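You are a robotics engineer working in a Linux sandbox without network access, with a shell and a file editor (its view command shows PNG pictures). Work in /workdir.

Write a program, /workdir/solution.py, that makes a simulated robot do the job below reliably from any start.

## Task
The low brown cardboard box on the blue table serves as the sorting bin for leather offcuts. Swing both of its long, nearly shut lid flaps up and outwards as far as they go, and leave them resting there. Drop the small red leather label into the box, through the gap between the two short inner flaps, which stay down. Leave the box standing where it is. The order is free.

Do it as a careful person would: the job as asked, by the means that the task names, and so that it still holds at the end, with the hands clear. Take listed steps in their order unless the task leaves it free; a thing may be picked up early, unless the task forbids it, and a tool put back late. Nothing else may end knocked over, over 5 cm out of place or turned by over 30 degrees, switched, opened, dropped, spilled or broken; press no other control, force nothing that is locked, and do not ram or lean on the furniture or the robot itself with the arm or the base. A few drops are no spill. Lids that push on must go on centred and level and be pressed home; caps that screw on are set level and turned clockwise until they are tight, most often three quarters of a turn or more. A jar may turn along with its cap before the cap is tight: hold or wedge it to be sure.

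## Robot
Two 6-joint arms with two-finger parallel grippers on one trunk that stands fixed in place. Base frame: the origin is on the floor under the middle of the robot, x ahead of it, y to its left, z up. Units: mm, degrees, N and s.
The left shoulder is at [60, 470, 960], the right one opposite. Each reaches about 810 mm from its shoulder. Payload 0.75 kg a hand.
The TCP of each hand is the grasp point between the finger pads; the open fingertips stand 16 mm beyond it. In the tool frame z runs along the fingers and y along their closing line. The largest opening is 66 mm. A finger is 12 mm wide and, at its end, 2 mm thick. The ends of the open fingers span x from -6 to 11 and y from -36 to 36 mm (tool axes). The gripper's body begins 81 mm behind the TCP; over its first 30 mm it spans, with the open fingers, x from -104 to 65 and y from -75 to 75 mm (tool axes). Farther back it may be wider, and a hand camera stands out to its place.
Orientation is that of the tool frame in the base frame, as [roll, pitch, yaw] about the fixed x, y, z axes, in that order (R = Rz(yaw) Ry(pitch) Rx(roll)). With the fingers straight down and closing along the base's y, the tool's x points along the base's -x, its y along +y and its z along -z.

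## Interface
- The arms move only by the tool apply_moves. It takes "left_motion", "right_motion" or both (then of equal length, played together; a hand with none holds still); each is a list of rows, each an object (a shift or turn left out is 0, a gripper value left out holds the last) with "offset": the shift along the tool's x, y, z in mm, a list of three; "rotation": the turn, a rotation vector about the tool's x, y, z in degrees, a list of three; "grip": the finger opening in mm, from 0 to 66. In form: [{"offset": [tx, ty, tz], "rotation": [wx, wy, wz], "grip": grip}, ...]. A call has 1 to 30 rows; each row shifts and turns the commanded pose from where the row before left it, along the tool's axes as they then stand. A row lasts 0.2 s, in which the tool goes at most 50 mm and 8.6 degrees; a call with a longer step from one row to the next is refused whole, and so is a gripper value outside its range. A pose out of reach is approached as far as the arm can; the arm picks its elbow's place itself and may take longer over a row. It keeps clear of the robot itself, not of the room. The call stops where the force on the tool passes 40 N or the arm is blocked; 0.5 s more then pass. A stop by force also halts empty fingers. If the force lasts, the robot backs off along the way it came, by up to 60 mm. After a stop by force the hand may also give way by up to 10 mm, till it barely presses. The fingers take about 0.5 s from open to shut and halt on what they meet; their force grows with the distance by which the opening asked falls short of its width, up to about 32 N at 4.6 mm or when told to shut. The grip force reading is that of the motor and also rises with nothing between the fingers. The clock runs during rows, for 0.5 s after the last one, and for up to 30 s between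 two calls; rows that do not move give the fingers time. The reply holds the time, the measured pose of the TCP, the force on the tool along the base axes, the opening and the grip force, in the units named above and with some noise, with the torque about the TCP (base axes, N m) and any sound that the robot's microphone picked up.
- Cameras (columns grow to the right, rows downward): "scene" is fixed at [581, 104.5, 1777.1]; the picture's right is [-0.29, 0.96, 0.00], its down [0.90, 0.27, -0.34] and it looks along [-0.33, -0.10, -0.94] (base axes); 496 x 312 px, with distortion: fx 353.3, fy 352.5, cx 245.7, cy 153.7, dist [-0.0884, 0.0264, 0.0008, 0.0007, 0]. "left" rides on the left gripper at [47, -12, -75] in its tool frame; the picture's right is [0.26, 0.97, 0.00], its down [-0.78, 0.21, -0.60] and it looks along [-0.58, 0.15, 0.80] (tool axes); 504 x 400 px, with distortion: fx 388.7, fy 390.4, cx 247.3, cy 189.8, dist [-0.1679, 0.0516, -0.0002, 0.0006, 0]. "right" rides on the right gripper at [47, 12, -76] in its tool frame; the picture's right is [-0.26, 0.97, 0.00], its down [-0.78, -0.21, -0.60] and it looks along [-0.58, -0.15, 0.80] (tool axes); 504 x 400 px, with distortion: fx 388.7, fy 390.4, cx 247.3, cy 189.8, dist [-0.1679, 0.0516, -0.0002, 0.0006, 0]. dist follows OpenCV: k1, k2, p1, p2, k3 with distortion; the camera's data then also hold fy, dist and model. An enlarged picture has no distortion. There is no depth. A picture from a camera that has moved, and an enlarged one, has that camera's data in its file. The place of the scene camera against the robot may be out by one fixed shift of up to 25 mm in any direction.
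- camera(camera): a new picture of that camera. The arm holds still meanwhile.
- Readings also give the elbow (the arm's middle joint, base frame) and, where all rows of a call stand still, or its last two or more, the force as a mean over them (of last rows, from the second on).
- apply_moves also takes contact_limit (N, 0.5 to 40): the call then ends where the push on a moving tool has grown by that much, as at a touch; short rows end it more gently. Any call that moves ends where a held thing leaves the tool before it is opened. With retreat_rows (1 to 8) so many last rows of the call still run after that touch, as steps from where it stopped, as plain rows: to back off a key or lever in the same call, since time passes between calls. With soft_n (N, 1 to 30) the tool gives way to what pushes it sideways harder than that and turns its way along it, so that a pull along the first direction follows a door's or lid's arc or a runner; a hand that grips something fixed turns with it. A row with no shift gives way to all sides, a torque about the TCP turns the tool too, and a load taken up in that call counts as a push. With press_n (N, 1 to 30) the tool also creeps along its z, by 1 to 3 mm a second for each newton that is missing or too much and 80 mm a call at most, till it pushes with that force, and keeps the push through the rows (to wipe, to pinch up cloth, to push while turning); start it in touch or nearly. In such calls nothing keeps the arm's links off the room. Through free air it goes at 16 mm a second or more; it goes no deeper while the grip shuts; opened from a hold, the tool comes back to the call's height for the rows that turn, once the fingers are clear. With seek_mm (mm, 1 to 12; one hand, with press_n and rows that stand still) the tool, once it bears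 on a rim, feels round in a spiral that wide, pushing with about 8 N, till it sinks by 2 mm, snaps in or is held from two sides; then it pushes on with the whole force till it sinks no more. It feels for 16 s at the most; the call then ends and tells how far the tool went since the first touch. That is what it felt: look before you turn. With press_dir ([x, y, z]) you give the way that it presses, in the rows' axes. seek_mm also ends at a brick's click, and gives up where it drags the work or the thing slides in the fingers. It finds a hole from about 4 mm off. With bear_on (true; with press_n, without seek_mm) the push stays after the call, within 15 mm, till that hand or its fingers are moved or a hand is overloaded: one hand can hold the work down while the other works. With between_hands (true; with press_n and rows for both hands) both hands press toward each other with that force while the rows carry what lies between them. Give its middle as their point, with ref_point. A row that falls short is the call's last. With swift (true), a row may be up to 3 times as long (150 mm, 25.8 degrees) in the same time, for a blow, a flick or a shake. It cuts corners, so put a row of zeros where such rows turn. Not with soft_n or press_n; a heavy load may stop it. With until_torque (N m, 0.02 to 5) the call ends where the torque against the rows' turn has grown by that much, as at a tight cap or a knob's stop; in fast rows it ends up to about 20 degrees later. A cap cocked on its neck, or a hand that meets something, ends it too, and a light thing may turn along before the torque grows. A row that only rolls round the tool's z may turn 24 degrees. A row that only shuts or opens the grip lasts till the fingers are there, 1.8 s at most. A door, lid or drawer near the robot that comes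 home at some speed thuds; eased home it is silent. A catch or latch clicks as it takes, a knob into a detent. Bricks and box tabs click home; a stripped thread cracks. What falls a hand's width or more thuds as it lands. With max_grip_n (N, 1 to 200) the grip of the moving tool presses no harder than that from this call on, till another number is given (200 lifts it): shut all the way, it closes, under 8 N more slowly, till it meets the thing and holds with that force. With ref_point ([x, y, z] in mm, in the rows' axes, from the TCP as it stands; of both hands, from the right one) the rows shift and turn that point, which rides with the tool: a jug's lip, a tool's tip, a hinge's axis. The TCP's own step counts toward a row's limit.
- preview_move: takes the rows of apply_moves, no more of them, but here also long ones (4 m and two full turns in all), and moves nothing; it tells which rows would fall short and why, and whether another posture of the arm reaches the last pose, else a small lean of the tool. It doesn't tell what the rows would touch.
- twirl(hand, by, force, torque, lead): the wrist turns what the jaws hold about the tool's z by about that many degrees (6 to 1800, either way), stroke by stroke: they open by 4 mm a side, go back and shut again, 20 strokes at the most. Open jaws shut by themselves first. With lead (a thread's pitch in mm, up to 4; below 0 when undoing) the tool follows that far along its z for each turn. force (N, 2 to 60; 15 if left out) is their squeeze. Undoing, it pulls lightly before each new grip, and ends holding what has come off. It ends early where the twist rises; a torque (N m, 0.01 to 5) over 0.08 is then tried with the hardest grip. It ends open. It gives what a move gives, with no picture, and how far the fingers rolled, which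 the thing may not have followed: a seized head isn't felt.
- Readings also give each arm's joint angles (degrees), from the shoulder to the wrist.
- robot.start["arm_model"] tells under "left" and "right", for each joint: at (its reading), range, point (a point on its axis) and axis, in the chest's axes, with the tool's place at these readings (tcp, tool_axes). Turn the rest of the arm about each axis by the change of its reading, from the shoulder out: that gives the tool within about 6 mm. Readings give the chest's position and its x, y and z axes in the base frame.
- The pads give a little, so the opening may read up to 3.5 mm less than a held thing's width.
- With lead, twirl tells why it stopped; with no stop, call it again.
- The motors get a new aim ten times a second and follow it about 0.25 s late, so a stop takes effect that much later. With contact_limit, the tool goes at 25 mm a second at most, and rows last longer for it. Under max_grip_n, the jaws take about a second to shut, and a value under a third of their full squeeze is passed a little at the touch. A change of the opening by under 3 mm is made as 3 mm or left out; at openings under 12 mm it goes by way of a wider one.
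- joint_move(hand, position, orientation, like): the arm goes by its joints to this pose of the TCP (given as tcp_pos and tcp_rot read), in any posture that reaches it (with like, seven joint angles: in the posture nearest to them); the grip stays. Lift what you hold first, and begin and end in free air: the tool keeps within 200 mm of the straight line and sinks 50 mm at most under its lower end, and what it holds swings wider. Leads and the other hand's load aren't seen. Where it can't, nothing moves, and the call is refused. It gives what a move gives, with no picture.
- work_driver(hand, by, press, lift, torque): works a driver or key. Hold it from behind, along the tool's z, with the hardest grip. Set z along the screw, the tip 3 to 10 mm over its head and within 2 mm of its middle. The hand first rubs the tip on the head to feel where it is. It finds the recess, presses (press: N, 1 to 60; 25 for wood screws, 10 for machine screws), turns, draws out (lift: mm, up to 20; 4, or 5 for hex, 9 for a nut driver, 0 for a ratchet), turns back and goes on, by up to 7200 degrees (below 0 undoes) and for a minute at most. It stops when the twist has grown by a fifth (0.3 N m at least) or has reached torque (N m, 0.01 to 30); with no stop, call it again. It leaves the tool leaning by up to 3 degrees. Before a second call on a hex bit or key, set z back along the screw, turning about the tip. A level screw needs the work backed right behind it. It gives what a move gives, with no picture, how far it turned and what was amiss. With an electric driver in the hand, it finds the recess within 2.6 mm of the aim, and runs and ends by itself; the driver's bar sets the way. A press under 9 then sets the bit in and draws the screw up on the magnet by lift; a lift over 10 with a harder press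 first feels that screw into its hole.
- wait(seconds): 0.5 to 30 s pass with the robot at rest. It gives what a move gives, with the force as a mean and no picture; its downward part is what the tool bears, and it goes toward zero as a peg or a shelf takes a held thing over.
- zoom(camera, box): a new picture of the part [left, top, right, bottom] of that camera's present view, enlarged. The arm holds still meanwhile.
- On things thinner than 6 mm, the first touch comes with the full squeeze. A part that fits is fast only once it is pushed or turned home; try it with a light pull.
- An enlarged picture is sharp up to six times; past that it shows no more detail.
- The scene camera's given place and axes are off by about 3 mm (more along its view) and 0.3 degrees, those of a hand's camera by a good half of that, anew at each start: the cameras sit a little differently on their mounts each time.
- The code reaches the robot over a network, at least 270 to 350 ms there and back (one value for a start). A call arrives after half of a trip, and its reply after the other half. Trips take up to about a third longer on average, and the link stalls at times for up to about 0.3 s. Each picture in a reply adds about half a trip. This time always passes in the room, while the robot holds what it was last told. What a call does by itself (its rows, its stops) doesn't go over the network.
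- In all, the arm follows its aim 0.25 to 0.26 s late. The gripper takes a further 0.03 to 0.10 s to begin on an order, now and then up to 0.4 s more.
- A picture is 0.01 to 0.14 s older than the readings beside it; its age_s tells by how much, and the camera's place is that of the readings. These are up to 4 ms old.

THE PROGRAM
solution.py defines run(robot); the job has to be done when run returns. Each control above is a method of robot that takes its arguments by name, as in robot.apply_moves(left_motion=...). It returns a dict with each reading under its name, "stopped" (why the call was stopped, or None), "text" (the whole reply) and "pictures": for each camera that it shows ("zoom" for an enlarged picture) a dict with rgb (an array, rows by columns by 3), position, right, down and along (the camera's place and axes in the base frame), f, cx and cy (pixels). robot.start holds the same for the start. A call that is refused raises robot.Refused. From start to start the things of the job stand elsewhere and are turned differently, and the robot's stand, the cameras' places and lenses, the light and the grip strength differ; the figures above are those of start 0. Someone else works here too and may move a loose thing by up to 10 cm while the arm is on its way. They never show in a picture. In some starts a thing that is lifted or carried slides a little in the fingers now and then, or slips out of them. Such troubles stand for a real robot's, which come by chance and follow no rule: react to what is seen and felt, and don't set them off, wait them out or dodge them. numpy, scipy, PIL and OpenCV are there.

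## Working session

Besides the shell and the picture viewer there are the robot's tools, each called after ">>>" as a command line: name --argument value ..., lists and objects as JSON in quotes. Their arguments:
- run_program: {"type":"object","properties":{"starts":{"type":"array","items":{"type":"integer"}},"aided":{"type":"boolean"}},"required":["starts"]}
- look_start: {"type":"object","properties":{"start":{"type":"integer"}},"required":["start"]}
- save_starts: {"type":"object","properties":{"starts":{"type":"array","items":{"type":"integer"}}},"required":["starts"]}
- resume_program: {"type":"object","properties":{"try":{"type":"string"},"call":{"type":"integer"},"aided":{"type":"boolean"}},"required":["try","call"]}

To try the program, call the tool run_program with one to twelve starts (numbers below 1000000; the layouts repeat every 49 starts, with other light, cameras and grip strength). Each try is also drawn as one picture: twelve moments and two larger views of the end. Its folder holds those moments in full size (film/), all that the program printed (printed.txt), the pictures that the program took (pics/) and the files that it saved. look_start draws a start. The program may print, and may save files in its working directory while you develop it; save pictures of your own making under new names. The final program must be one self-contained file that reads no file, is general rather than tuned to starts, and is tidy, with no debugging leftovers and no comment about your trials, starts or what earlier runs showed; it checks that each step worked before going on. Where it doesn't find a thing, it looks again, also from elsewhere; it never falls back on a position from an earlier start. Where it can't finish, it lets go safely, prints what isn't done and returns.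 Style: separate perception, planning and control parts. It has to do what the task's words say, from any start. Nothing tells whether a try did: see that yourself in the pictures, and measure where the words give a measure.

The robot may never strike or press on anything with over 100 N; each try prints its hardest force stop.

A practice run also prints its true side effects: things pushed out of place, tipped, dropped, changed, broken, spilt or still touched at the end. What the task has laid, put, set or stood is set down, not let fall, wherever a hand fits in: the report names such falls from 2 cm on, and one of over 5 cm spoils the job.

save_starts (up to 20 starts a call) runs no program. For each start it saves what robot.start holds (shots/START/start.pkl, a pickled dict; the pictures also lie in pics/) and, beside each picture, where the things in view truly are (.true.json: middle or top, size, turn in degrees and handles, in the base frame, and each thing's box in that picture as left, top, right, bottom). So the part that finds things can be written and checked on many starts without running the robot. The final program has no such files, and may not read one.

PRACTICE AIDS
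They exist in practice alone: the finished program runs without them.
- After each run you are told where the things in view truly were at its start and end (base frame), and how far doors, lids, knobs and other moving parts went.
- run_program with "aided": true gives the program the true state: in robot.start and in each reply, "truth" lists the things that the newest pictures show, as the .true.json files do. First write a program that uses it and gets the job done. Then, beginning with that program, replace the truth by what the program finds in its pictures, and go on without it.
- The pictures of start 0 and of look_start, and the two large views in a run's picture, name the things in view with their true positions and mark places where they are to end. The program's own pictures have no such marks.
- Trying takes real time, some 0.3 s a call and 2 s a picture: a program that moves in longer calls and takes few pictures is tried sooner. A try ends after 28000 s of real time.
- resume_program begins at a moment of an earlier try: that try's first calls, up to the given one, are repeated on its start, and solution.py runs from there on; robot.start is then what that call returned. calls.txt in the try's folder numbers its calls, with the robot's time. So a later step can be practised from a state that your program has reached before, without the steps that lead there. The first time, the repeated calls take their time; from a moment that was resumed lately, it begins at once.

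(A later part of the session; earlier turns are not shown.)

```bash
cd /workdir && cat src/a_head.py src/b_see.py
```

```text
"""Open both long flaps of the cardboard box and drop the red label into it.

Parts, in order: geometry, perception, planning, control, the job.
Units are mm, degrees and N, in the base frame unless a name says otherwise.
"""
import itertools
from contextlib import contextmanager, suppress
from dataclasses import dataclass, replace
from functools import partial

import cv2
import numpy as np
from numpy.lib.stride_tricks import sliding_window_view
from scipy.spatial.transform import Rotation

# ============================================================================
# Geometry
# ============================================================================

LEFT, RIGHT = 1, -1                     # sides of the box and of the robot: the sign of y
NAME = {LEFT: "left", RIGHT: "right"}

TABLE_GUESS = 820.0                     # a workbench's height, to start the first fit from
WORK_X = 520.0                          # the middle of the strip that the arms can work in
BOX_HALF = np.array([154.0, 124.0, 47.0])
DECK = 94.0                             # top of the short inner flaps over the table
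GAP_HALF = 30.0                         # half the gap between the inner flaps
HINGE_Y, HINGE_Z = 123.0, 98.0          # the long flaps' hinges, in the box's frame
FLAP_HALF = np.array([151.3, 1.5, 61.0])
FLAP_AJAR, FLAP_STOP = -60.0, 60.0      # flap angles count outwards from upright
LABEL_HALF = np.array([27.0, 18.0, 1.5])


def turn(axis, degrees):
    """Matrices of turns about the x, y or z axis."""
    k = "xyz".index(axis)
    i, j, a = (k + 1) % 3, (k + 2) % 3, np.radians(degrees)
    rot = np.zeros(np.shape(a) + (3, 3))
    rot[..., k, k], rot[..., i, i], rot[..., j, j] = 1, np.cos(a), np.cos(a)
    rot[..., j, i], rot[..., i, j] = np.sin(a), -np.sin(a)
    return rot


def matrix(rotvec):
    return Rotation.from_rotvec(rotvec, degrees=True).as_matrix()


def rotvec(rot):
    return Rotation.from_matrix(rot).as_rotvec(degrees=True)


def unit(v):
    return v / np.maximum(np.linalg.norm(v, axis=-1, keepdims=True), 1e-9)


def vector(*parts):
    return np.stack(np.broadcast_arrays(*parts), axis=-1).astype(float)


@dataclass
class Pose:
    """A place of the tool with its axes as columns, or an array of such."""
    position: np.ndarray
    axes: np.ndarray

    @classmethod
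    def putting(cls, tool_point, target, axes):
        """The pose with these axes that puts a point of the tool at the target."""
        return cls(target - axes @ tool_point, axes)

    def __getitem__(self, index):
        return Pose(self.position[index], self.axes[index])

    def at(self, local):
        return self.position + self.axes @ np.asarray(local, float)

    def moved(self, shift):
        return Pose(self.position + shift, self.axes)

    def advanced(self, local):
        return Pose(self.at(local), self.axes)


@dataclass
class Block:
    """A cuboid: its middle, its axes as columns, and half its size along each."""
    centre: np.ndarray
    axes: np.ndarray
    half: np.ndarray

    def distance(self, points):
        """Distance of points from the surface; negative inside."""
        over = np.abs((points - self.centre) @ self.axes) - self.half
        return np.linalg.norm(np.maximum(over, 0), axis=-1) + np.minimum(over.max(axis=-1), 0)

    def entry(self, origin, rays):
        """For each ray, the multiple of it at which it enters the block; inf if it misses."""
        start, way = (origin - self.centre) @ self.axes, rays @ self.axes
        way = np.where(np.abs(way) < 1e-9, 1e-9, way)
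        a, b = (-self.half - start) / way, (self.half - start) / way
        near, far = np.minimum(a, b).max(axis=-1), np.maximum(a, b).min(axis=-1)
        return np.where((near <= far) & (far > 0), near, np.inf)


@dataclass
class Thing:
    """Something that stands level: the middle of its underside, and its turn about z."""
    foot: np.ndarray
    yaw: float

    @property
    def axes(self):
        return turn("z", self.yaw)

    def at(self, local):
        return self.foot + np.asarray(local, float) @ self.axes.T

    def local(self, point):
        return (np.asarray(point) - self.foot) @ self.axes

    def values(self):
        return np.r_[self.foot, self.yaw]

    def moved(self, shift):
        return replace(self, foot=self.foot + shift)

    def entry(self, origin, rays):
        return np.min([block.entry(origin, rays) for block in self.blocks()], axis=0)


@dataclass
class Label(Thing):
    @classmethod
    def of(cls, values):
        return cls(np.array(values[:3]), values[3])

    def blocks(self):
        return [Block(self.at([0, 0, LABEL_HALF[2]]), self.axes, LABEL_HALF)]

    def rims(self):
        return np.zeros((3, 0, 3))


@dataclass
class Box(Thing):
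    """The box's x runs along its hinges; flaps holds the angle of each long flap by side."""
    flaps: dict

    @classmethod
    def of(cls, values):
        return cls(np.array(values[:3]), values[3], {LEFT: values[4], RIGHT: values[5]})

    @classmethod
    def supposed(cls, x, y, yaw=0.0):
        """A box with its flaps ajar, to plan a look for or to start a fit from."""
        return cls.of([x, y, TABLE_GUESS, yaw, FLAP_AJAR, FLAP_AJAR])

    def values(self):
        return np.r_[self.foot, self.yaw, self.flaps[LEFT], self.flaps[RIGHT]]

    def with_flap(self, side, angle):
        return replace(self, flaps={**self.flaps, side: angle})

    def flap_point(self, side, x, radius, angle):
        """Points given by their place along a flap's hinge and by polar coordinates about it."""
        a = np.radians(angle)
        return self.at(vector(x, side * (HINGE_Y + radius * np.sin(a)), HINGE_Z + radius * np.cos(a)))

    def flap_block(self, side):
        angle = self.flaps[side]
        return Block(self.flap_point(side, 0, FLAP_HALF[2], angle),
                     self.axes @ turn("x", -side * angle), FLAP_HALF)

    def body_block(self):
        return Block(self.at([0, 0, BOX_HALF[2]]), self.axes, BOX_HALF)

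    def flap_blocks(self):
        return [self.flap_block(LEFT), self.flap_block(RIGHT)]

    def blocks(self):
        return [self.body_block(), *self.flap_blocks()]

    def in_gap(self, point):
        x, y, z = self.local(point)
        return abs(x) < GAP_HALF and abs(y) < BOX_HALF[1] and z < DECK + 5

    def rims(self):
        """Edges of lit faces that show within the outline: points, directions, outward normals."""
        t, (x, y, _) = np.linspace(-0.95, 0.95, 30)[:, None], self.axes.T
        lines = [(self.at([s * GAP_HALF, 0, DECK]), y * BOX_HALF[1], -s * x) for s in (1, -1)]
        for side in (LEFT, RIGHT):
            flap = self.flap_block(side)
            length, thickness, width = (flap.axes * flap.half).T
            face = flap.centre + side * thickness
            lines += [(face + width, length, unit(width)), (face - length, width, -x)]
        return np.concatenate([np.broadcast_arrays(middle + t * half, unit(half), out)
                               for middle, half, out in lines], axis=1)


# ============================================================================
# Perception
# ============================================================================

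NO_ERROR = np.zeros(3)
CARDBOARD = np.array([1.185, 1.0, 0.78])    # its colour in a picture without a cast


def ramp(x, low, high):
    return np.clip((x - low) / (high - low), 0, 1)


class Picture:
    """A picture with its camera. The camera's error is taken as a turn about pivot."""

    def __init__(self, data, pivot=None, shift=0.0):
        self.rgb = np.asarray(data["rgb"], np.float32)
        self.position = np.array(data["position"], float) + shift
        self.axes = Rotation.from_matrix(np.column_stack([data[k] for k in ("right", "down", "along")])).as_matrix()
        self.pivot = self.position if pivot is None else pivot
        self.focal = np.array([data["f"], data.get("fy", data["f"])])
        self.middle = np.array([data["cx"], data["cy"]])
        self.dist = np.array(data.get("dist", np.zeros(5)), float)
        self.size = np.array(self.rgb.shape[1::-1])
        self.gains = np.ones(3, np.float32)

    def camera(self, error):
        """Place and axes of the camera, given its error as a rotation vector."""
        rot = matrix(error)
        return self.pivot + rot @ (self.position - self.pivot), rot @ self.axes

    def project(self, points, error=NO_ERROR):
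        """Pixels of points; those behind or far beside the camera land far outside."""
        position, axes = self.camera(error)
        seen = (np.atleast_2d(points) - position) @ axes
        x, y = (seen[:, :2] / np.maximum(seen[:, 2:], 1e-3)).T
        k1, k2, p1, p2, k3 = self.dist
        r2 = np.minimum(x * x + y * y, 1.5)
        gain = 1 + r2 * (k1 + r2 * (k2 + r2 * k3))
        x, y = np.clip(x, -9, 9), np.clip(y, -9, 9)
        bent = np.c_[x * gain + 2 * p1 * x * y + p2 * (r2 + 2 * x * x),
                     y * gain + 2 * p2 * x * y + p1 * (r2 + 2 * y * y)]
        return self.middle + self.focal * bent

    def rays(self, pixels, error=NO_ERROR):
        """The camera's place and the directions in which it sees these pixels."""
        position, axes = self.camera(error)
        flat = ((np.atleast_2d(pixels) - self.middle) / self.focal).reshape(-1, 1, 2)
        flat = cv2.undistortPoints(flat, np.eye(3), self.dist).reshape(-1, 2)
        return position, np.c_[flat, np.ones(len(flat))] @ axes.T

    def on_level(self, pixels, height, error=NO_ERROR):
        position, rays = self.rays(pixels, error)
        return position + rays * ((height - position[2]) / np.minimum(rays[:, 2:], -1e-3))

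    def shows(self, pixels, border=0):
        return np.all((pixels >= border) & (pixels <= self.size - 1 - border), axis=-1)

    def cardboard_colours(self, box):
        """Colours from the top of the box or, if that is not known yet, the warmest in reach of the arms."""
        pixels = np.mgrid[3:self.size[0]:5, 3:self.size[1]:5].reshape(2, -1).T
        colours = cv2.blur(self.rgb, (3, 3))[pixels[:, 1], pixels[:, 0]]
        usable = (colours.sum(axis=1) > 200) & (colours.max(axis=1) < 245)
        if box is None:
            x, y, _ = self.on_level(pixels, TABLE_GUESS + DECK).T
            colours = colours[usable & (np.abs(x - WORK_X) < 200) & (np.abs(y) < 400)]
            return colours[np.argsort((colours[:, 2] + 1) / (colours[:, 0] + 1))[:len(colours) // 6]]
        eye, rays = self.rays(pixels)
        depth = box.entry(eye, rays)
        return colours[usable & np.isfinite(depth) & (eye[2] + depth * rays[:, 2] > box.foot[2] + DECK - 3)]

    def evidence(self, kind):
        """Per pixel +1 where it has the colour of this kind of thing, -1 where it has another,
        0 where it is as dark as the robot; and a linear colour signal to locate edges in."""
        smooth, balanced = cv2.GaussianBlur(self.rgb, (0, 0), 0.8), self.rgb * self.gains
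        r, g, b = cv2.split(smooth * self.gains)
        total = r + g + b + 15
        warm, rosy = (r - b) / total, (r - 2 * g + b) / (2 * total)
        known = np.maximum(ramp(total, 170, 230), ramp(np.abs(r - b), 12, 22))
        is_red = ramp(rosy, 0.04, 0.07) * ramp(warm, 0.02, 0.08)
        if kind is Label:
            return (2 * is_red - 1) * known, balanced[..., 0] - balanced[..., 1]
        burnt = ramp(smooth.max(axis=2), 240, 250)
        is_card = np.maximum(ramp(rosy, -0.05, -0.03), burnt) * ramp(warm + 0.03 * burnt, 0.045, 0.085)
        return (2 * is_card - 1) * known * (1 - is_red), balanced[..., 0] - balanced[..., 2]


def sample(image, pixels):
    """Image values at pixels (an array of rows of points); 0 outside the image."""
    if pixels.size == 0:
        return np.zeros(pixels.shape[:2])
    return cv2.remap(image, pixels.astype(np.float32), None, cv2.INTER_LINEAR, borderValue=0)


def edge_samples(half, spacing):
    """Points on the twelve edges of a cuboid, clear of its corners, and their edges' axes."""
    points, along = [], []
    for axis in range(3):
        if half[axis] > 2 * spacing:
            span = half[axis] - max(spacing / 2, 4.5)
            for t, a, b in itertools.product(np.linspace(-span, span, int(2 * span / spacing) + 1), (-1, 1), (-1, 1)):
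                points.append(np.roll([t, a * half[(axis + 1) % 3], b * half[(axis + 2) % 3]], axis))
                along.append(np.eye(3)[axis])
    return np.array(points), np.array(along)


@dataclass
class Fit:
    thing: Thing
    error: np.ndarray       # of the camera's axes, as a rotation vector
    count: int              # of the points on the thing's edges that lie on an edge in the picture
    support: float          # their share of those that are in plain view

    def holds(self, count):
        return self.count >= count and self.support >= 0.7


class OutlineFit:
    """Fits a thing's edges to a picture. The state is the thing's values followed by the
    camera's error; sigma tells for each how far it may be from the guess."""

    TICKS = np.arange(-12, 13)

    def __init__(self, picture, guess, error, sigma):
        self.picture, self.kind = picture, type(guess)
        self.prior, self.sigma = np.r_[guess.values(), error], np.array(sigma, float)
        self.evidence, self.signal = picture.evidence(self.kind)
        self.light = cv2.GaussianBlur(picture.rgb.mean(axis=2), (0, 0), 0.7)
        spacing = 1.5 if self.kind is Label else 7.0
        self.samples = [edge_samples(block.half, spacing) for block in guess.blocks()]

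    def points(self, state):
        """All sample points: those of the blocks' edges, then those of the rims."""
        thing = self.kind.of(state)
        edges = [b.centre + p @ b.axes.T for b, (p, _) in zip(thing.blocks(), self.samples)]
        return np.vstack(edges + [thing.rims()[0]])

    def lines(self, state, index, along, outward):
        """Indices, pixels and outward normals in the picture of these sample points."""
        points = self.points(state)[index]
        pixels, ahead, beside = (self.picture.project(points + d, state[-3:]) for d in (0, along, outward))
        normals = unit(ahead - pixels)[:, ::-1] * [1, -1]
        return index, pixels, normals * np.sign(np.sum(normals * (beside - pixels), axis=1))[:, None]

    def outline(self, state):
        """Search lines at the points that have the background on one side."""
        blocks, eye = self.kind.of(state).blocks(), self.picture.camera(state[-3:])[0]
        along = np.vstack([a @ b.axes.T for b, (_, a) in zip(blocks, self.samples)])
        rays = self.points(state)[:len(along)] - eye
        aside = 0.05 * unit(np.cross(rays, along))
        free = [np.all([np.isinf(b.entry(eye, rays + s * d * aside)) for b in blocks for d in (1, 120)], axis=0)
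                for s in (1, -1)]
        index = np.flatnonzero(free[0] != free[1])
        return self.lines(state, index, along[index], (aside * np.where(free[0], 1, -1)[:, None])[index])

    def rims(self, state):
        """Search lines at the rim points in view that have more of the thing behind them."""
        thing, eye = self.kind.of(state), self.picture.camera(state[-3:])[0]
        points, along, outward = thing.rims()
        inside, beyond = (thing.entry(eye, points + d * outward - eye) for d in (-3, 8))
        index = np.flatnonzero((np.abs(inside - 1) < 1e-3) & (beyond > 0.999) & np.isfinite(beyond))
        first = sum(len(p) for p, _ in self.samples)
        return self.lines(state, first + index, along[index], outward[index])

    def profiles(self, image, pixels, normals, step):
        return sample(image, pixels[:, None] + normals[:, None] * (self.TICKS * step)[None, :, None])

    def steepest(self, profiles, best):
        """Where the profiles fall, near the ticks best + 4."""
        near = best[:, None] + np.arange(1, 8)
        fall = np.maximum(-np.diff(np.take_along_axis(profiles, near, axis=1), axis=1), 0) ** 2 + 1e-6
        return np.sum(fall * (self.TICKS[near[:, 1:]] - 0.5), axis=1) / fall.sum(axis=1)

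    def colour_edges(self, pixels, normals, step):
        """Offsets along the normals to the nearest edges of the thing's colour, where there
        is one, and where the picture could have shown one."""
        window = sliding_window_view(self.profiles(self.evidence, pixels, normals, step), 9, axis=1)
        inner, outer = window[..., :4].mean(axis=2), -window[..., 5:].mean(axis=2)
        best = np.argmax(inner + outer - 0.02 * np.abs(self.TICKS[4:-4]), axis=1)
        found = np.minimum(inner, outer)[np.arange(len(best)), best] > 0.45
        offsets = step * self.steepest(self.profiles(self.signal, pixels, normals, step), best)
        open_view = (np.abs(window[:, 8, :3]).mean(axis=1) > 0.6) & (np.abs(window[:, 8, 6:]).mean(axis=1) > 0.6)
        return offsets, found, open_view

    def shade_edges(self, pixels, normals, step):
        """The same for edges where a face of the thing's colour drops into shade."""
        light = self.profiles(self.light, pixels, normals, step)
        evidence = self.profiles(self.evidence, pixels, normals, step)
        window = sliding_window_view(light, 9, axis=1)
        drop = window[..., 2:4].mean(axis=2) - window[..., 5:7].mean(axis=2)
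        best = np.argmax(drop * (1 - 0.04 * np.abs(self.TICKS[4:-4])), axis=1)
        rows, shown = np.arange(len(best)), self.picture.shows(pixels, 8 * step)
        found = (drop[rows, best] > 0.12 * window[rows, best, 1] + 2) & (evidence[rows, best] > 0.5)
        return step * self.steepest(light, best), found & shown, (evidence[:, 8] > 0.5) & shown

    def match(self, state, step, with_rims=True):
        """For all search lines: their points' indices, their normals, and what is found on them."""
        index, pixels, normals = self.outline(state)
        matches = [(index, normals, *self.colour_edges(pixels, normals, step))]
        if with_rims:
            index, pixels, normals = self.rims(state)
            matches.append((index, normals, *self.shade_edges(pixels, normals, step)))
        return map(np.concatenate, zip(*matches))

    def contrast(self, state, shifts, width):
        """How well the outline, shifted by each of these pixel offsets, parts the colours."""
        _, pixels, normals = self.outline(state)
        inner, outer = (sample(self.evidence, shifts[:, None] + pixels + s * width * normals) for s in (-1, 1))
        return np.sum(np.minimum(inner, -outer), axis=1)

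    def agreement(self, state):
        """How many sample points lie near an edge, less those that plainly lie on none."""
        _, _, offsets, found, open_view = self.match(state, 1)
        near = found * np.exp(-(offsets / 3) ** 2)
        return np.sum(near - (1 - near) * open_view)

    def step(self, state, index, normals, offsets, scale):
        """The state after one robust Gauss-Newton step."""
        def across(x):
            return np.sum(self.picture.project(self.points(x)[index], x[-3:]) * normals, axis=1)
        base = across(state)
        slope = np.column_stack([(across(state + 0.01 * e) - base) / 0.01 for e in np.eye(len(state))])
        change = np.zeros(len(state))
        for width in (4 * scale, 2 * scale, scale, scale):
            weight = 0.15 / scale ** 2 / (1 + ((offsets - slope @ change) / (1.5 * width)) ** 2) ** 2
            information = slope.T @ (slope * weight[:, None]) + np.diag(self.sigma ** -2)
            pull = slope.T @ (weight * offsets) + (self.prior - state) / self.sigma ** 2
            change = np.linalg.solve(information, pull)
        return state + change

    def slide(self, state, reach):
        """The state that moves the outline, within reach pixels, to where it fits best."""
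        ticks = np.arange(-reach, reach + 1, 4.0)
        shifts = np.array(list(itertools.product(ticks, ticks)))
        shift = shifts[np.argmax(sum(self.contrast(state, shifts, w) for w in (4, 10, 16)))]
        index, pixels, normals = self.outline(state)
        shown = self.picture.shows(pixels + shift)
        index, goals, normals = index[shown], pixels[shown] + shift, normals[shown]
        for scale in (reach, 4.0):
            now = self.picture.project(self.points(state)[index], state[-3:])
            state = self.step(state, index, normals, np.sum(normals * (goals - now), axis=1), scale)
        return state

    def solve(self, reach=0):
        """Refine the guess, after a search over reach pixels either way."""
        state = self.prior
        in_view = self.picture.shows(self.outline(state)[1]).sum() > 40
        if reach and in_view:
            state = self.slide(state, reach)
        for step in (4, 4, 3, 2, 2, 1, 1, 1) if in_view else (6, 5, 4, 3, 2, 2, 1, 1):
            index, normals, offsets, found, open_view = self.match(state, step, step <= 2 or not in_view)
            if found.sum() < 8:
                return Fit(self.kind.of(self.prior), self.prior[-3:], 0, 0.0)
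            state = self.step(state, index[found], normals[found], offsets[found], 0.7 * step ** 1.5)
        good = found & (np.abs(offsets) < 2.0)
        return Fit(self.kind.of(state), state[-3:], good.sum(), good.sum() / max((good | open_view).sum(), 1))


def blobs(picture, kind, least=12):
    """Pixel sets with the colour of this kind of thing, the largest first."""
    mask = (picture.evidence(kind)[0] > 0.3).astype(np.uint8)
    count, marks, stats, _ = cv2.connectedComponentsWithStats(mask)
    order = sorted(range(1, count), key=lambda i: -stats[i, cv2.CC_STAT_AREA])
    return [np.argwhere(marks == i)[:, ::-1].astype(float) for i in order if stats[i, cv2.CC_STAT_AREA] >= least]


def footprint(points):
    """Middle, long side, short side and the long side's direction of the rectangle round points."""
    middle, (a, b), angle = cv2.minAreaRect(points[:, :2].astype(np.float32))
    return np.array(middle), max(a, b), min(a, b), ((angle if a >= b else angle + 90) + 90) % 180 - 90


def discover_box(picture, hints=(), askew=0.3):
    """The box with its flaps ajar, from hints and from the largest patches of cardboard colour.
    The camera's axes may be off by about askew degrees."""
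    guesses = list(hints)
    for pixels in blobs(picture, Box, 2000)[:3]:
        middle, _, _, yaw = footprint(picture.on_level(pixels, TABLE_GUESS + HINGE_Z + 12))
        guesses.append(Box.supposed(*middle, yaw))
    sigma = [30, 30, 30, 15, 1, 1] + [askew] * 3
    fits = [OutlineFit(picture, guess, NO_ERROR, sigma).solve(reach) for guess in guesses for reach in (8, 40)]
    fits = [fit for fit in fits if fit.holds(80)]
    return max(fits, key=lambda fit: fit.count).thing if fits else None


def follow_box(picture, box):
    """The fit of a box that may have been pushed about the table since it was last seen."""
    fitter = OutlineFit(picture, box, NO_ERROR, [40, 40, 1, 10, 1, 1, 0.1, 0.1, 0.1])
    fit = fitter.solve()
    if fit.support < 0.85:
        reach = 120 * picture.focal[0] / np.linalg.norm(box.foot - picture.position)
        fit = max(fit, fitter.solve(reach), key=lambda each: each.count)
    return fit


def measure_flaps(picture, box):
    """The fit of a box whose flaps may stand at any angle."""
    sigma = [6, 6, 1, 2, 3, 3, 0.1, 0.1, 0.1]
    fitter = OutlineFit(picture, box, NO_ERROR, sigma)
    for side in (LEFT, RIGHT):
        expected = box.flaps[side]
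        choices = [box.with_flap(side, angle) for angle in np.r_[expected, -87:FLAP_STOP + 4:3]]
        box = max(choices, key=lambda each: fitter.agreement(np.r_[each.values(), NO_ERROR])
                  + 15 * (each.flaps[side] == expected))
    return OutlineFit(picture, box, NO_ERROR, sigma).solve()


def label_blobs(picture, least):
    """Red pixel sets, without the orange ones that cardboard gives in deep shade."""
    for pixels in blobs(picture, Label, least)[:10]:
        columns, rows = pixels.astype(int).T
        r, g, b = picture.rgb[rows, columns].mean(axis=0) * picture.gains
        if g - b < 0.19 * (r - g):
            yield pixels


def find_label(picture, error, box, level=None):
    """The label, if the picture shows it on the table or on top of the box.
    Unless its level is given, it is taken to lie on what the camera would see there without it."""
    found = []
    for pixels in label_blobs(picture, 40):
        eye, (ray,) = picture.rays(pixels.mean(axis=0), error)
        depth = box.entry(eye, ray)
        height = level or (eye[2] + depth * ray[2] if np.isfinite(depth) else box.foot[2])
        middle, length, width, yaw = footprint(picture.on_level(pixels, height + 2, error))
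        label = Label(np.r_[middle, height], yaw)
        misfit = np.abs([length, width] / (2 * LABEL_HALF[:2]) - 1).sum()
        x, y, z = box.local(label.foot)
        if box.in_gap(label.foot):
            limit = 0.25 * (eye[2] - height < 300)      # it bridges the gap, which shows only from nearby
        elif z < DECK - 5 and abs(x - 40) < 200 and abs(y) < 400 and length > 28:
            limit = 1.3                                 # beside the box it may be half hidden or stand on its edge
        else:
            limit = 0.7 * (np.hypot(x, y) < 520)
        if misfit < limit:
            found.append((misfit, label))
    return min(found, key=lambda each: each[0])[1] if found else None


def shows_label_inside(picture, error, box):
    """Whether the label shows through the gap between the inner flaps, smaller than if it lay on them."""
    for pixels in label_blobs(picture, 150):
        points = box.local(picture.on_level(pixels, box.foot[2] + DECK, error))
        through = np.all(np.abs(points[:, :2]) < [GAP_HALF + 3, BOX_HALF[1]], axis=1)
        if through.mean() > 0.9 and footprint(points)[1] < 1.8 * LABEL_HALF[0]:
            return True
    return False


def shows_red(picture, error, point):
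    """Whether the picture has the label's colour round this point."""
    ticks = np.arange(-30, 31, 6)
    pixels = picture.project(point, error) + np.array(list(itertools.product(ticks, ticks)))
    return np.mean(sample(picture.evidence(Label)[0], pixels[None]) > 0.3) > 0.2


def edge_offsets(picture, box, side):
    """How far, in mm, the picture's edges lie beside the box's sample points.
    It is nan where there is no edge, and near the flap on this side."""
    fitter = OutlineFit(picture, box, NO_ERROR, np.ones(9))
    points = fitter.points(fitter.prior)
    index, _, offsets, found, _ = fitter.match(fitter.prior, 1)
    result = np.full(len(points), np.nan)
    result[index[found]] = offsets[found]
    result[side * box.local(points)[:, 1] > 90] = np.nan
    return result * np.linalg.norm(points - picture.position, axis=1) / picture.focal[0]


def drift(before, after):
    """How far the box has moved between two sets of edge offsets."""
    change = (after - before)[np.isfinite(after - before)]
    if len(change) < 15:
        return 0.0
    return np.percentile(np.abs(np.median(sliding_window_view(change, 9), axis=1)), 90)


class Camera:
    """A camera whose colour cast is learned from the picture that has shown the most cardboard."""

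    def __init__(self, robot, name):
        self.robot, self.name = robot, name
        self.gains, self.samples = np.ones(3, np.float32), 60
        self.shift = np.zeros(3)            # corrects the camera's given place

    def develop(self, data, box, pivot=None):
        picture = Picture(data, pivot, self.shift)
        colours = picture.cardboard_colours(box)
        if len(colours) > self.samples:
            gains = CARDBOARD / np.median(colours / colours[:, 1:2], axis=0)
            if np.abs(np.log(gains)).max() < 0.33:
                self.gains, self.samples = gains.astype(np.float32), 60 if box is None else len(colours)
        picture.gains = self.gains
        return picture

    def first_picture(self, box):
        return self.develop(self.robot.start["pictures"][self.name], box)

    def picture(self, box, pivot=None):
        return self.develop(self.robot.camera(camera=self.name)["pictures"][self.name], box, pivot)

    def close_up(self, box):
        """An enlarged picture of the box, for a camera that stands still."""
        view, middle = self.first_picture(box), box.at([0, 0, DECK])
        width = min(700 * view.focal[0] / np.linalg.norm(middle - view.position), view.size[0])
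        half = np.floor(view.size * width / view.size[0] / 2)
        centre = np.clip(view.project(middle)[0].round(), half, view.size - half)
        frame = [int(v) for v in np.r_[centre - half, centre + half]]
        return self.develop(self.robot.zoom(camera=self.name, box=frame)["pictures"]["zoom"], box)
```

```bash
cd /workdir && cat src/c_plan.py src/d_ctl.py
```

```text
# ============================================================================
# Planning
# ============================================================================

DOWN = np.diag([-1.0, 1.0, -1.0])       # fingers down, closing along y
TIP = 16.0                              # the fingertips stand so far beyond the TCP
TIP_HALF = 5.5                          # half the width of a fingertip
OPEN = 66.0


class Kinematics:
    """An arm with a turntable, two parallel joints and a ball wrist, elbow up."""

    def __init__(self, side, model, chest):
        points, self.side = np.array(model["point"]), side
        upper, heading = points[3] - points[1], np.cross(model["axis"][1], [0, 0, 1])
        self.shoulder = np.array(chest) + points[1]
        links = [upper, points[5] - points[3], model["tcp"] - points[5]]
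        self.upper, self.fore, self.hand = np.linalg.norm(links, axis=1)
        self.crook = np.degrees(np.arctan2(upper @ heading, upper[2])) - model["at"][1]
        self.low, self.high = np.array(model["range"])[[0, 1, 3, 4, 5, 6]].T
        self.low[[2, 4]] = self.crook + 14, 8       # clear of the stretched elbow and wrist

    def forward(self, joints):
        """The tool's poses and the elbow's places."""
        q1, q2, q3, q4, q5, q6 = np.moveaxis(joints, -1, 0)
        elbow = self.shoulder + self.upper * (turn("z", q1) @ turn("y", q2 + self.crook))[..., 2]
        forearm = turn("z", q1) @ turn("y", q2 + q3)
        axes = forearm @ turn("z", q4) @ turn("y", q5) @ turn("z", q6)
        return Pose(elbow + self.fore * forearm[..., 2] + self.hand * axes[..., 2], axes), elbow

    def inverse(self, pose):
        """Joint angles for poses; the elbow comes out stretched where they are out of reach."""
        x, y, z = np.moveaxis(pose.at([0, 0, -self.hand]) - self.shoulder, -1, 0)
        cosine = (x * x + y * y + z * z - self.upper ** 2 - self.fore ** 2) / (2 * self.upper * self.fore)
        bend = np.arccos(np.clip(cosine, -1, 1))
        lead = np.arctan2(self.fore * np.sin(bend), self.upper + self.fore * np.cos(bend))
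        q1 = np.degrees(np.arctan2(y, x))
        q2, q3 = np.degrees(np.arctan2(np.hypot(x, y), z) - lead) - self.crook, np.degrees(bend) + self.crook
        m = turn("y", -q2 - q3) @ turn("z", -q1) @ pose.axes
        wrist = (np.arctan2(m[..., 1, 2], m[..., 0, 2]), np.arccos(np.clip(m[..., 2, 2], -1, 1)),
                 np.arctan2(m[..., 2, 1], -m[..., 2, 0]))
        return vector(q1, q2, q3, *np.degrees(wrist))

    def margin(self, joints):
        """Degrees that the joint nearest to its limit has left."""
        return np.minimum(joints - self.low, self.high - joints).min(axis=-1)

    def bend(self, pose):
        """Degrees by which the elbow is bent; a nearly straight arm is too unsteady for fine work."""
        return self.inverse(pose)[..., 2] - self.crook

    def parking(self):
        """A pose high beside the work, out of the scene camera's way."""
        return Pose(self.shoulder + [295, 52 * self.side, 190], DOWN)

    def body_spheres(self):
        """Spheres (x, y, z, radius in the tool's axes) round the rail, cameras and wrist."""
        rail = [(x, y, -96, 15) for x in (-20, 20) for y in (-60, -30, 0, 30, 60)]
        cameras = [(52, -12 * self.side, -81, 14), (45, -12 * self.side, -105, 16), (-82, 10, -105, 24),
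                   (-82, -10, -105, 24), (-55, 0, -125, 25)]
        return np.array(rail + cameras + [(0, 0, z, 36) for z in (-130, -165, -200)], float)

    def line_of_sight(self):
        """The direction, in the tool's axes, in which the hand camera sees the fingertips."""
        return unit(np.array([-47.0, 12.0 * self.side, 76.0 + TIP]))


def finger_spheres(gap, fingers=(1, -1), start=0):
    """Spheres along the edges of the fingers, from start mm behind their tips on."""
    return np.array([(edge * (TIP_HALF + 0.19 * d), finger * (gap / 2 + 1 + 0.27 * d), TIP - d, 1 + 0.13 * d)
                     for d in (1, 10, 20, 32, 45, 60, 78) if d >= start for finger in fingers for edge in (1, -1)])


def clearance(pose, spheres, blocks, floor=-np.inf):
    """Least distance of the tool's spheres from the blocks and from the level floor."""
    centres = pose.position[..., None, :] + spheres[:, :3] @ np.swapaxes(pose.axes, -1, -2)
    distances = np.min([centres[..., 2] - floor] + [b.distance(centres) for b in blocks], axis=0)
    return (distances - spheres[:, 3]).min(axis=-1)


def short(value, wanted):
    return np.maximum(wanted - value, 0)


def combinations(*choices):
    return np.array(list(itertools.product(*choices)), float).T


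def cheapest(plans):
    """Of tuples that begin with a cost, the cheapest."""
    return min(plans, key=lambda plan: plan[0])


def plan_transit(kin, start, goal, box):
    """Joint waypoints of a short way from start to goal that clears the box and keeps high over
    the table; None if there is none. At either end the hand may first draw back, then rise."""
    def exits(joints):
        drawn = [kin.inverse(kin.forward(joints)[0].advanced([0, 0, -back])) for back in (50, 110)]
        return [[joints, each, each - [0, lift, 0, 0, 0, 0]] for lift in (0, 5, 11, 18, 28)
                for each in [joints] + [d for d in drawn if kin.margin(d) > 0]]

    def eased(values, wanted, slope):
        """The wanted value along the paths; less near their ends, where it may be out of the question."""
        ends = [values[:, [k]] - 3 + slope * np.linalg.norm(tips - tips[:, [k]], axis=2) for k in (0, -1)]
        return np.minimum(np.minimum(*ends), wanted)

    paths = np.array([first + last[::-1] for first in exits(start) for last in exits(goal)])
    poses = kin.forward(np.concatenate([np.linspace(paths[:, k], paths[:, k + 1], count, axis=1)
                                        for k, count in enumerate((5, 6, 30, 6, 5))], axis=1))[0]
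    tips = poses.at([0, 0, TIP])
    room = clearance(poses, np.vstack([kin.body_spheres(), finger_spheres(OPEN)]), box.blocks(), box.foot[2])
    height = tips[..., 2] - box.foot[2]
    cost = (np.linalg.norm(np.diff(tips, axis=1), axis=2).sum(axis=1)
            + 20 * short(room, eased(room, 45, 0.3)).max(axis=1)
            + 5 * short(height, eased(height, 180, 0.6)).max(axis=1))
    cost[np.any(room < eased(room, 15, 0.1), axis=1)] = np.inf
    return paths[np.argmin(cost)] if np.isfinite(cost.min()) else None


def plan_view(kin, box, target, distance, way=(0, 0, -1), near=None):
    """The cost of the best pose from which the hand camera sees the target, and that pose.
    It looks about the given way, in the box's frame, and in a posture near the given joint angles."""
    lean, pitch, roll = combinations(np.arange(-60, 61, 10), np.arange(-40, 71, 10), np.arange(0, 360, 15))
    axes = turn("x", lean) @ turn("y", -pitch) @ DOWN @ turn("z", roll)
    pose = Pose.putting([0, 0, TIP] + distance * kin.line_of_sight(), target, axes)
    joints, sight = kin.inverse(pose), axes @ kin.line_of_sight()
    spheres = np.vstack([kin.body_spheres(), finger_spheres(OPEN)])
    margin, room = kin.margin(joints), clearance(pose, spheres, box.blocks(), box.foot[2] + 90)
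    askew = np.degrees(np.arccos(np.clip(sight @ box.axes @ unit(np.array(way, float)), -1, 1)))
    cost = short(margin, 15) ** 2 / 10 + short(room, 70) / 2 + 40 * np.isfinite(box.entry(target, -sight))
    cost += askew if near is None else askew / 4 + np.linalg.norm(joints - near, axis=1) / 5
    cost[(margin < 3) | (room < 45)] = np.inf
    best = np.argmin(cost)
    return cost[best], pose[best]


@dataclass
class Swing:
    """A way to swing a flap: the open hand straddles its edge, and one finger pushes from the inside.
    The hand leans towards the flap's side and pitches forwards; both change along the swing."""
    side: int
    place: float            # along the hinge
    first_lean: float
    first_pitch: float
    last_lean: float
    last_pitch: float

    @staticmethod
    def hook(angle):
        """How far the fingertip reaches past the edge. It is drawn back while the flap lies flat,
        so that the finger's friction lifts the edge instead of shoving the box."""
        return np.interp(angle, [FLAP_AJAR, -20], [32, 21])

    def pose(self, box, angle, depth, aside):
        """The pose with the fingertip depth mm past the edge of the flap at this angle, and aside mm off it."""
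        share = np.clip((angle - FLAP_AJAR) / (FLAP_STOP - FLAP_AJAR), 0, 1)
        lean = self.first_lean + share * (self.last_lean - self.first_lean)
        pitch = self.first_pitch + share * (self.last_pitch - self.first_pitch)
        way_in = box.axes @ turn("x", -self.side * np.maximum(angle, -lean))
        tip = box.flap_point(self.side, self.place, 2 * FLAP_HALF[2], angle) + way_in @ [0, -self.side * aside, -depth]
        axes = box.axes @ turn("x", self.side * lean) @ turn("y", -pitch) @ DOWN
        return Pose.putting(np.array([TIP_HALF / 2, -self.side * OPEN / 2, TIP]), tip, axes)

    def approaching(self, box, distance):
        return self.pose(box, box.flaps[self.side], -distance, 14)

    def entering(self, box):
        """Poses on the way in; the finger closes up to the flap once its tip is past the edge."""
        angle = box.flaps[self.side]
        return [self.pose(box, angle, depth, aside) for depth, aside in ((4, 14), (15, 8), (self.hook(angle), 4))]

    def pushing(self, box, angle):
        return self.pose(box, angle, self.hook(angle), 0)

    def leaving(self, box):
        """The pose in which the hand is clear of the open flap."""
        return self.pose(box, FLAP_STOP, 15, 40)


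def plan_swing(kin, box, side):
    """The cost of the best way for this arm to swing a flap, and that way."""
    options = combinations((-40, -65, -90, -115), (5, 12, 20, 28, 35), (0, 12, 25, 37, 50),
                           (-30, -10, 10, 25, 40, 52, 64), (0, 15, 30, 45))
    swing, start = Swing(side, *options), box.flaps[side]
    steps = [(pose, start) for pose in [swing.approaching(box, 45), *swing.entering(box)]]
    steps += [(swing.pushing(box, a), a) for a in np.linspace(min(start, FLAP_STOP - 20), FLAP_STOP + 4, 8)]
    steps += [(swing.leaving(box), FLAP_STOP)]
    idle = np.vstack([kin.body_spheres(), finger_spheres(OPEN, (side,))])
    joints = np.array([kin.inverse(pose) for pose, _ in steps])
    margin = kin.margin(joints).min(axis=0)
    room = np.min([clearance(pose, idle, box.with_flap(side, a).blocks()) for pose, a in steps], axis=0)
    slit = np.min([clearance(pose, finger_spheres(OPEN, (-side,)), [box.body_block(), box.flap_block(-side)])
                   for pose, _ in steps[:5]], axis=0)
    twist = np.abs(np.diff(joints, axis=0)).max(axis=(0, 2))
    cost = (short(margin, 20) ** 2 / 10 + short(room, 22) + 2 * short(slit, 8) + twist / 5
            + np.abs(swing.first_lean - 22) / 3 + swing.first_pitch / 4 + np.abs(swing.place + 40) / 12
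            + np.abs(swing.last_lean - 20) / 15 + swing.last_pitch / 15)
    cost[(margin < 3) | (room < 8) | (slit < -2)] = np.inf
    best = np.argmin(cost)
    return cost[best], Swing(side, *options[:, best])


@dataclass
class Touch:
    """A way to bring the fingertips down at the label: the hand's turn about z, and its lean."""
    heading: float
    lean: float

    def axes(self, yaw):
        return turn("z", yaw + self.heading) @ turn("y", -self.lean) @ DOWN

    def hovering(self, label, kin, height):
        """A pose on the way down to the label, with the label in the hand camera's view."""
        return self.pose(label).advanced(-max(height - 12, 0) * kin.line_of_sight()).moved([0, 0, min(height, 12)])

    def cost(self, kin, box, label):
        margin, room = np.inf, np.inf
        for height in (0, 12, 28, 45, 62, 80, 100, 120):
            pose, gap = self.hovering(label, kin, height), np.max(self.opening) if height < 70 else OPEN
            margin = np.minimum(margin, kin.margin(kin.inverse(pose)))
            room = np.minimum(room, np.min([
                clearance(pose, kin.body_spheres(), box.blocks(), label.foot[2]),
                clearance(pose, finger_spheres(gap), box.flap_blocks()) + 2,
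                clearance(pose, finger_spheres(gap, start=20), [box.body_block()]) + 8], axis=0))
        unsteady = short(kin.bend(self.pose(label)), 40)
        cost = short(margin, 20) ** 2 / 10 + short(room, 25) ** 2 / 5 + np.abs(self.lean) + 3 * unsteady
        return np.where((margin < 3) | (room < 6), np.inf, cost)


@dataclass
class Grasp(Touch):
    """The fingers pinch two opposite edges of the label; the heading counts from the label's own."""

    @property
    def width(self):
        return 2 * np.where(self.heading % 180 == 0, LABEL_HALF[1], LABEL_HALF[0])

    @property
    def opening(self):
        return np.minimum(self.width + 18, OPEN)

    def pose(self, label):
        """The pose with the lowest part of the fingertips on the ground beside the label."""
        axes, a = self.axes(label.yaw), np.radians(self.lean)
        ahead = np.clip(self.lean / 25, -1, 1) * (TIP_HALF - 1.5)
        middle = label.foot + vector(0, 0, TIP_HALF * np.abs(np.sin(a)) - ahead * np.sin(a))
        return Pose(middle - (axes @ vector(ahead, 0, TIP)[..., None])[..., 0], axes)

    def held(self, label):
        """The label as a block in the tool's frame."""
        pose, block = self.pose(label), label.blocks()[0]
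        return Block((block.centre - pose.position) @ pose.axes, pose.axes.T @ block.axes, block.half)


@dataclass
class Drag(Touch):
    """The shut fingertips press on the label's middle and slide it along."""
    roll: float
    shift: np.ndarray
    opening = 0.0

    def pose(self, label):
        axes = self.axes(0) @ turn("z", self.roll)
        height = 2 * LABEL_HALF[2] + np.abs(axes[..., 2, :2]) @ [TIP_HALF, 2]
        return Pose.putting(np.array([0, 0, TIP]), label.foot + vector(0, 0, height), axes)


def plan_drag(kin, box, label):
    """The cost of sliding the label to a better place, and the best way to do that.
    From the top of the box it goes to the gap, on the table to the free ground beside the box."""
    x, y, z = box.local(label.foot)
    if z > DECK / 2:
        way = [-x - np.copysign(12, x), 0, 0]
    else:
        beside = abs(y) > BOX_HALF[1] + 35 or abs(x) < BOX_HALF[0]
        way = [beside * (np.clip(x, -70, 10) - x), np.copysign(np.clip(abs(y) + 20, 275, 300), y) - y, 0]
    shift = box.axes @ way * 160 / max(np.linalg.norm(way), 160)
    options = combinations(np.arange(0, 360, 15), (0, 10, 20, 30, 37, 44, 51), np.arange(0, 360, 30))
    cost = np.max([Drag(*options, shift).cost(kin, box, label.moved(share * shift)) for share in (0, 0.5, 1)], axis=0)
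    best = np.argmin(cost)
    return cost[best], Drag(*options[:, best], shift)


@dataclass
class Release:
    """Where to let go: the tool's axes and the held label's middle, in the box's frame."""
    axes: np.ndarray
    spot: np.ndarray
    held: Block

    def pose(self, box):
        return Pose.putting(self.held.centre, box.at(self.spot), box.axes @ self.axes)

    def hovering(self, box, height):
        return self.pose(box).advanced([0, 0, -height / 2]).moved([0, 0, height / 2])


def plan_release(kin, box, held, gap):
    """The cost of the best pose from which the held label falls through the gap, and that pose."""
    lean, pitch, roll = combinations(np.arange(-20, 71, 10), np.arange(-10, 61, 10), np.arange(0, 360, 10))
    axes = turn("x", lean) @ turn("y", -pitch) @ DOWN @ turn("z", roll)
    spare = GAP_HALF - np.abs(axes @ held.axes)[:, 0] @ held.half
    axes, spare = axes[spare > 7], spare[spare > 7]
    index, y, height = combinations(range(len(axes)), np.arange(-80, 81, 20), (10, 16, 24, 34, 46, 60))
    axes, spare = axes[index.astype(int)], spare[index.astype(int)]
    release = Release(axes, vector(0, y, DECK + height), held)
    margin = np.min([kin.margin(kin.inverse(release.hovering(box, h))) for h in (0, 60)], axis=0)
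    keep = margin > 3
    if not keep.any():
        return np.inf, None
    release, margin, spare = Release(axes[keep], release.spot[keep], held), margin[keep], spare[keep]
    pose, (_, y, z) = release.pose(box), release.spot.T
    room = np.min([clearance(pose, kin.body_spheres(), box.blocks()),
                   clearance(pose, finger_spheres(gap + 12), box.flap_blocks()),
                   clearance(pose, finger_spheres(gap + 12), [box.body_block()]) + 14], axis=0)
    for side, angle in box.flaps.items():
        if angle < 0:
            edge = box.local(box.flap_point(side, 0, 2 * FLAP_HALF[2], angle))[1]
            room = np.minimum(room, side * (edge - y) - 25)
    view = np.degrees(np.arccos(-(pose.axes @ kin.line_of_sight())[:, 2]))
    cost = (short(margin, 20) ** 2 / 10 + short(room, 22) ** 2 / 5 + (z - DECK) / 2 + 2 * short(spare, 13)
            + np.abs(y) / 20 + np.maximum(view - 30, 0) / 4)
    cost[room < 8] = np.inf
    best = np.argmin(cost)
    return cost[best], Release(release.axes[best], release.spot[best], held)


def plan_delivery(kin, box, label):
    """The cost of picking up the label and dropping it through the gap, and the best grasp for that."""
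    best, leans = (np.inf, None), np.arange(-50, 51, 5)
    for heading in () if box.in_gap(label.foot) else (0, 180, 90, 270):
        costs = Grasp(heading, leans).cost(kin, box, label) + 12 * (heading % 180 != 0)
        if costs.min() < best[0]:
            grasp = Grasp(heading, leans[np.argmin(costs)])
            best = cheapest([best, (costs.min() + plan_release(kin, box, grasp.held(label), grasp.width)[0], grasp)])
    return best

# ============================================================================
# Control
# ============================================================================

class Setback(Exception):
    """A step did not work; the job looks again and carries on."""


class Arm:
    """One arm with its hand camera. Poses given to it are true ones, as far as the hand
    camera's last fit has shown the error of the readings."""

    # Each joint's angle less its command, as the angle grows and as it falls, with the hand at
    # the shoulder; the second joint sags more for each mm that it holds the hand out.
    LAG = np.array([[-0.17, -0.76, -0.03, -0.18, -0.28, -0.18], [0.17, 0.41, 0.93, 0.18, 0.28, 0.18]])
    LAG_PER_MM = np.array([[0, 0.0017, 0, 0, 0, 0], [0, 0.0036, 0, 0, 0, 0]])

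    def __init__(self, robot, side):
        self.robot, self.side, self.name = robot, side, NAME[side]
        self.kin = Kinematics(side, robot.start["arm_model"][self.name], robot.start["chest position"])
        self.camera = Camera(robot, self.name)
        self.setbacks = 0
        self.error = NO_ERROR               # turns the tool's axes as read into the true ones
        self.learned_lag = np.zeros((2, 6))
        self.take(robot.start)
        self.rest()

    def take(self, reply):
        axes = Rotation.from_euler("xyz", reply[f"{self.name}_tcp_rot"], degrees=True).as_matrix()
        self.reading = Pose(np.array(reply[f"{self.name}_tcp_pos"], float), axes)
        self.joints = self.kin.inverse(self.reading)
        self.gap = reply[f"{self.name}_finger_gap"]

    def rest(self):
        """Command the arm to where it is, so that its command is known."""
        self.command, self.aim = self.reading, self.joints
        self.slack = np.full(6, 0.5)        # of each joint: 0 after its angle grew, 1 after it fell
        angles = Rotation.from_matrix(self.reading.axes).as_euler("xyz", degrees=True)
        with suppress(self.robot.Refused):
            self.take(self.robot.joint_move(hand=self.name, position=self.reading.position.tolist(),
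                                            orientation=angles.tolist()))

    def true_pose(self, joints):
        pose = self.kin.forward(joints)[0]
        return Pose(pose.position, matrix(self.error) @ pose.axes)

    @property
    def pose(self):
        return self.true_pose(self.joints)

    def joints_for(self, pose):
        joints = self.kin.inverse(Pose(pose.position, matrix(-self.error) @ pose.axes))
        return np.clip(joints, self.kin.low - [0, 0, 6, 0, 4, 0], self.kin.high - 1.5)

    def picture(self, box):
        return self.camera.picture(box, self.reading.position)

    def send(self, rows, **options):
        for first in range(0, len(rows), 30):
            try:
                reply = self.robot.apply_moves(**{f"{self.name}_motion": rows[first:first + 30]}, **options)
            except self.robot.Refused as refusal:
                reply = {"stopped": refusal}
            else:
                self.take(reply)
            if reply["stopped"] or "out of reach" in reply["text"]:
                self.rest()
                raise Setback(f"the {self.name} arm stopped early: {reply['stopped'] or 'out of reach'}")

    def rows_to(self, pose):
        """Rows that take the command to this pose."""
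        shift, spin = pose.position - self.command.position, rotvec(self.command.axes.T @ pose.axes)
        count = int(max(np.linalg.norm(shift) / 45, np.linalg.norm(spin) / 8)) + 1
        rows = [{"offset": (shift @ self.command.axes @ matrix(spin * k / count) / count).tolist(),
                 "rotation": (spin / count).tolist()} for k in range(count)]
        self.command = pose
        return rows

    def lags(self):
        radius = np.linalg.norm((self.kin.forward(self.aim)[0].position - self.kin.shoulder)[:2])
        return self.LAG + self.LAG_PER_MM * radius + self.learned_lag

    def learn_lags(self, before):
        """After a move through free air, correct the lags of the joints that moved or fell short."""
        surprise = self.joints - self.kin.inverse(self.command) - self.lags()
        way = np.array([[1], [-1]])
        shown = (self.slack == [[0], [1]]) & ((way * (self.joints - before) > 0.1) | (way * surprise < 0))
        self.learned_lag = np.clip(self.learned_lag + 0.6 * shown * surprise, -0.6, 0.6)

    def follow(self, waypoints, pace=30.0, grip=None, free=True):
        """Go through joint waypoints at about pace mm a row, leading each joint by its lag."""
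        before, rows = self.joints, []
        for goal in waypoints:
            if rows and np.array_equal(goal, self.aim):
                continue
            ends = self.kin.forward(np.array([self.aim, goal]))[0]
            length = max(np.linalg.norm(np.diff(ends.position, axis=0)), 5 * np.abs(goal - self.aim).max())
            for step in np.linspace(self.aim, goal, int(length / pace) + 2)[1:]:
                self.slack, self.aim = np.clip(self.slack - 9 * (step - self.aim), 0, 1), step
                growing, falling = self.lags()
                command = step - growing - self.slack * (falling - growing)
                rows += self.rows_to(self.kin.forward(np.minimum(command, self.kin.high - 0.5))[0])
        if grip is not None:
            rows[0]["grip"] = float(grip)
        self.send(rows)
        if free:
            self.learn_lags(before)

    def miss(self, pose):
        """How far the fingertips are from where this pose has them."""
        return np.linalg.norm(self.pose.at([0, 0, TIP]) - pose.at([0, 0, TIP]))

    def move(self, *poses, within=np.inf, **options):
        """Go straight through the poses, and close in on the last one to within so many mm."""
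        waypoints, last = [], self.true_pose(self.aim)
        for pose in poses:
            shift, spin = pose.position - last.position, rotvec(pose.axes @ last.axes.T)
            for share in np.linspace(0, 1, int(np.linalg.norm(shift) / 30) + 2)[1:]:
                waypoints.append(self.joints_for(Pose(last.position + share * shift, matrix(share * spin) @ last.axes)))
            last = pose
        self.follow(waypoints, **options)
        for _ in range(4):
            if self.miss(last) > within:
                self.aim = np.where(np.abs(self.joints - self.aim) > 0.12, self.joints, self.aim)
                self.follow(waypoints[-1:], pace=10)
        if self.miss(last) > within + 4:
            raise Setback(f"the {self.name} hand did not get to its place")

    def travel(self, pose, box, **options):
        """Go to a pose by a way that clears the box."""
        path = plan_transit(self.kin, self.aim, self.joints_for(pose), box)
        if path is None:
            raise Setback(f"the {self.name} hand has no way past the box")
        self.follow(path[1:], **options)

    def park(self, box):
        """Go to the parking pose unless the hand is there; where that fails, draw back and try again."""
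        home = self.kin.parking()
        for _ in range(3):
            if self.miss(home) < 40:
                return
            try:
                if box is None:
                    self.move(home)
                else:
                    self.travel(home, box)
            except Setback:
                self.back_off()

    def back_off(self):
        """Draw the fingers out along their own direction, as far as that goes."""
        with suppress(Setback):
            self.move(self.pose.advanced([0, 0, -55]).moved([0, 0, 15]), pace=15, free=False)

    def touch_down(self, height):
        """Sink in short steps, from about this height over a surface, till the fingertips
        stand on it; then take the weight off them."""
        start = self.reading.position[2]
        for asked in np.arange(3, height + 20, 3):
            before = self.reading.position[2]
            self.move(self.true_pose(self.aim).moved([0, 0, -3.0]), free=False)
            sunk = start - self.reading.position[2]
            if before - self.reading.position[2] < 0.7 and asked - sunk > (3 if sunk > height - 7 else 6.5):
                self.aim, self.slack = self.joints, 0.25 + self.slack / 2
                self.follow([self.aim], free=False)
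                return
        raise Setback("the fingertips met nothing to stand on")

    def grip(self, opening, **options):
        """Open or shut the fingers, and wait till they are at rest."""
        for _ in range(4):
            before = self.gap
            self.send([{"grip": float(opening)}] + [{"offset": [0.0, 0.0, 0.0]}] * 2, **options)
            if abs(self.gap - before) < 0.6 or abs(self.gap - opening) < 1.5:
                return
```

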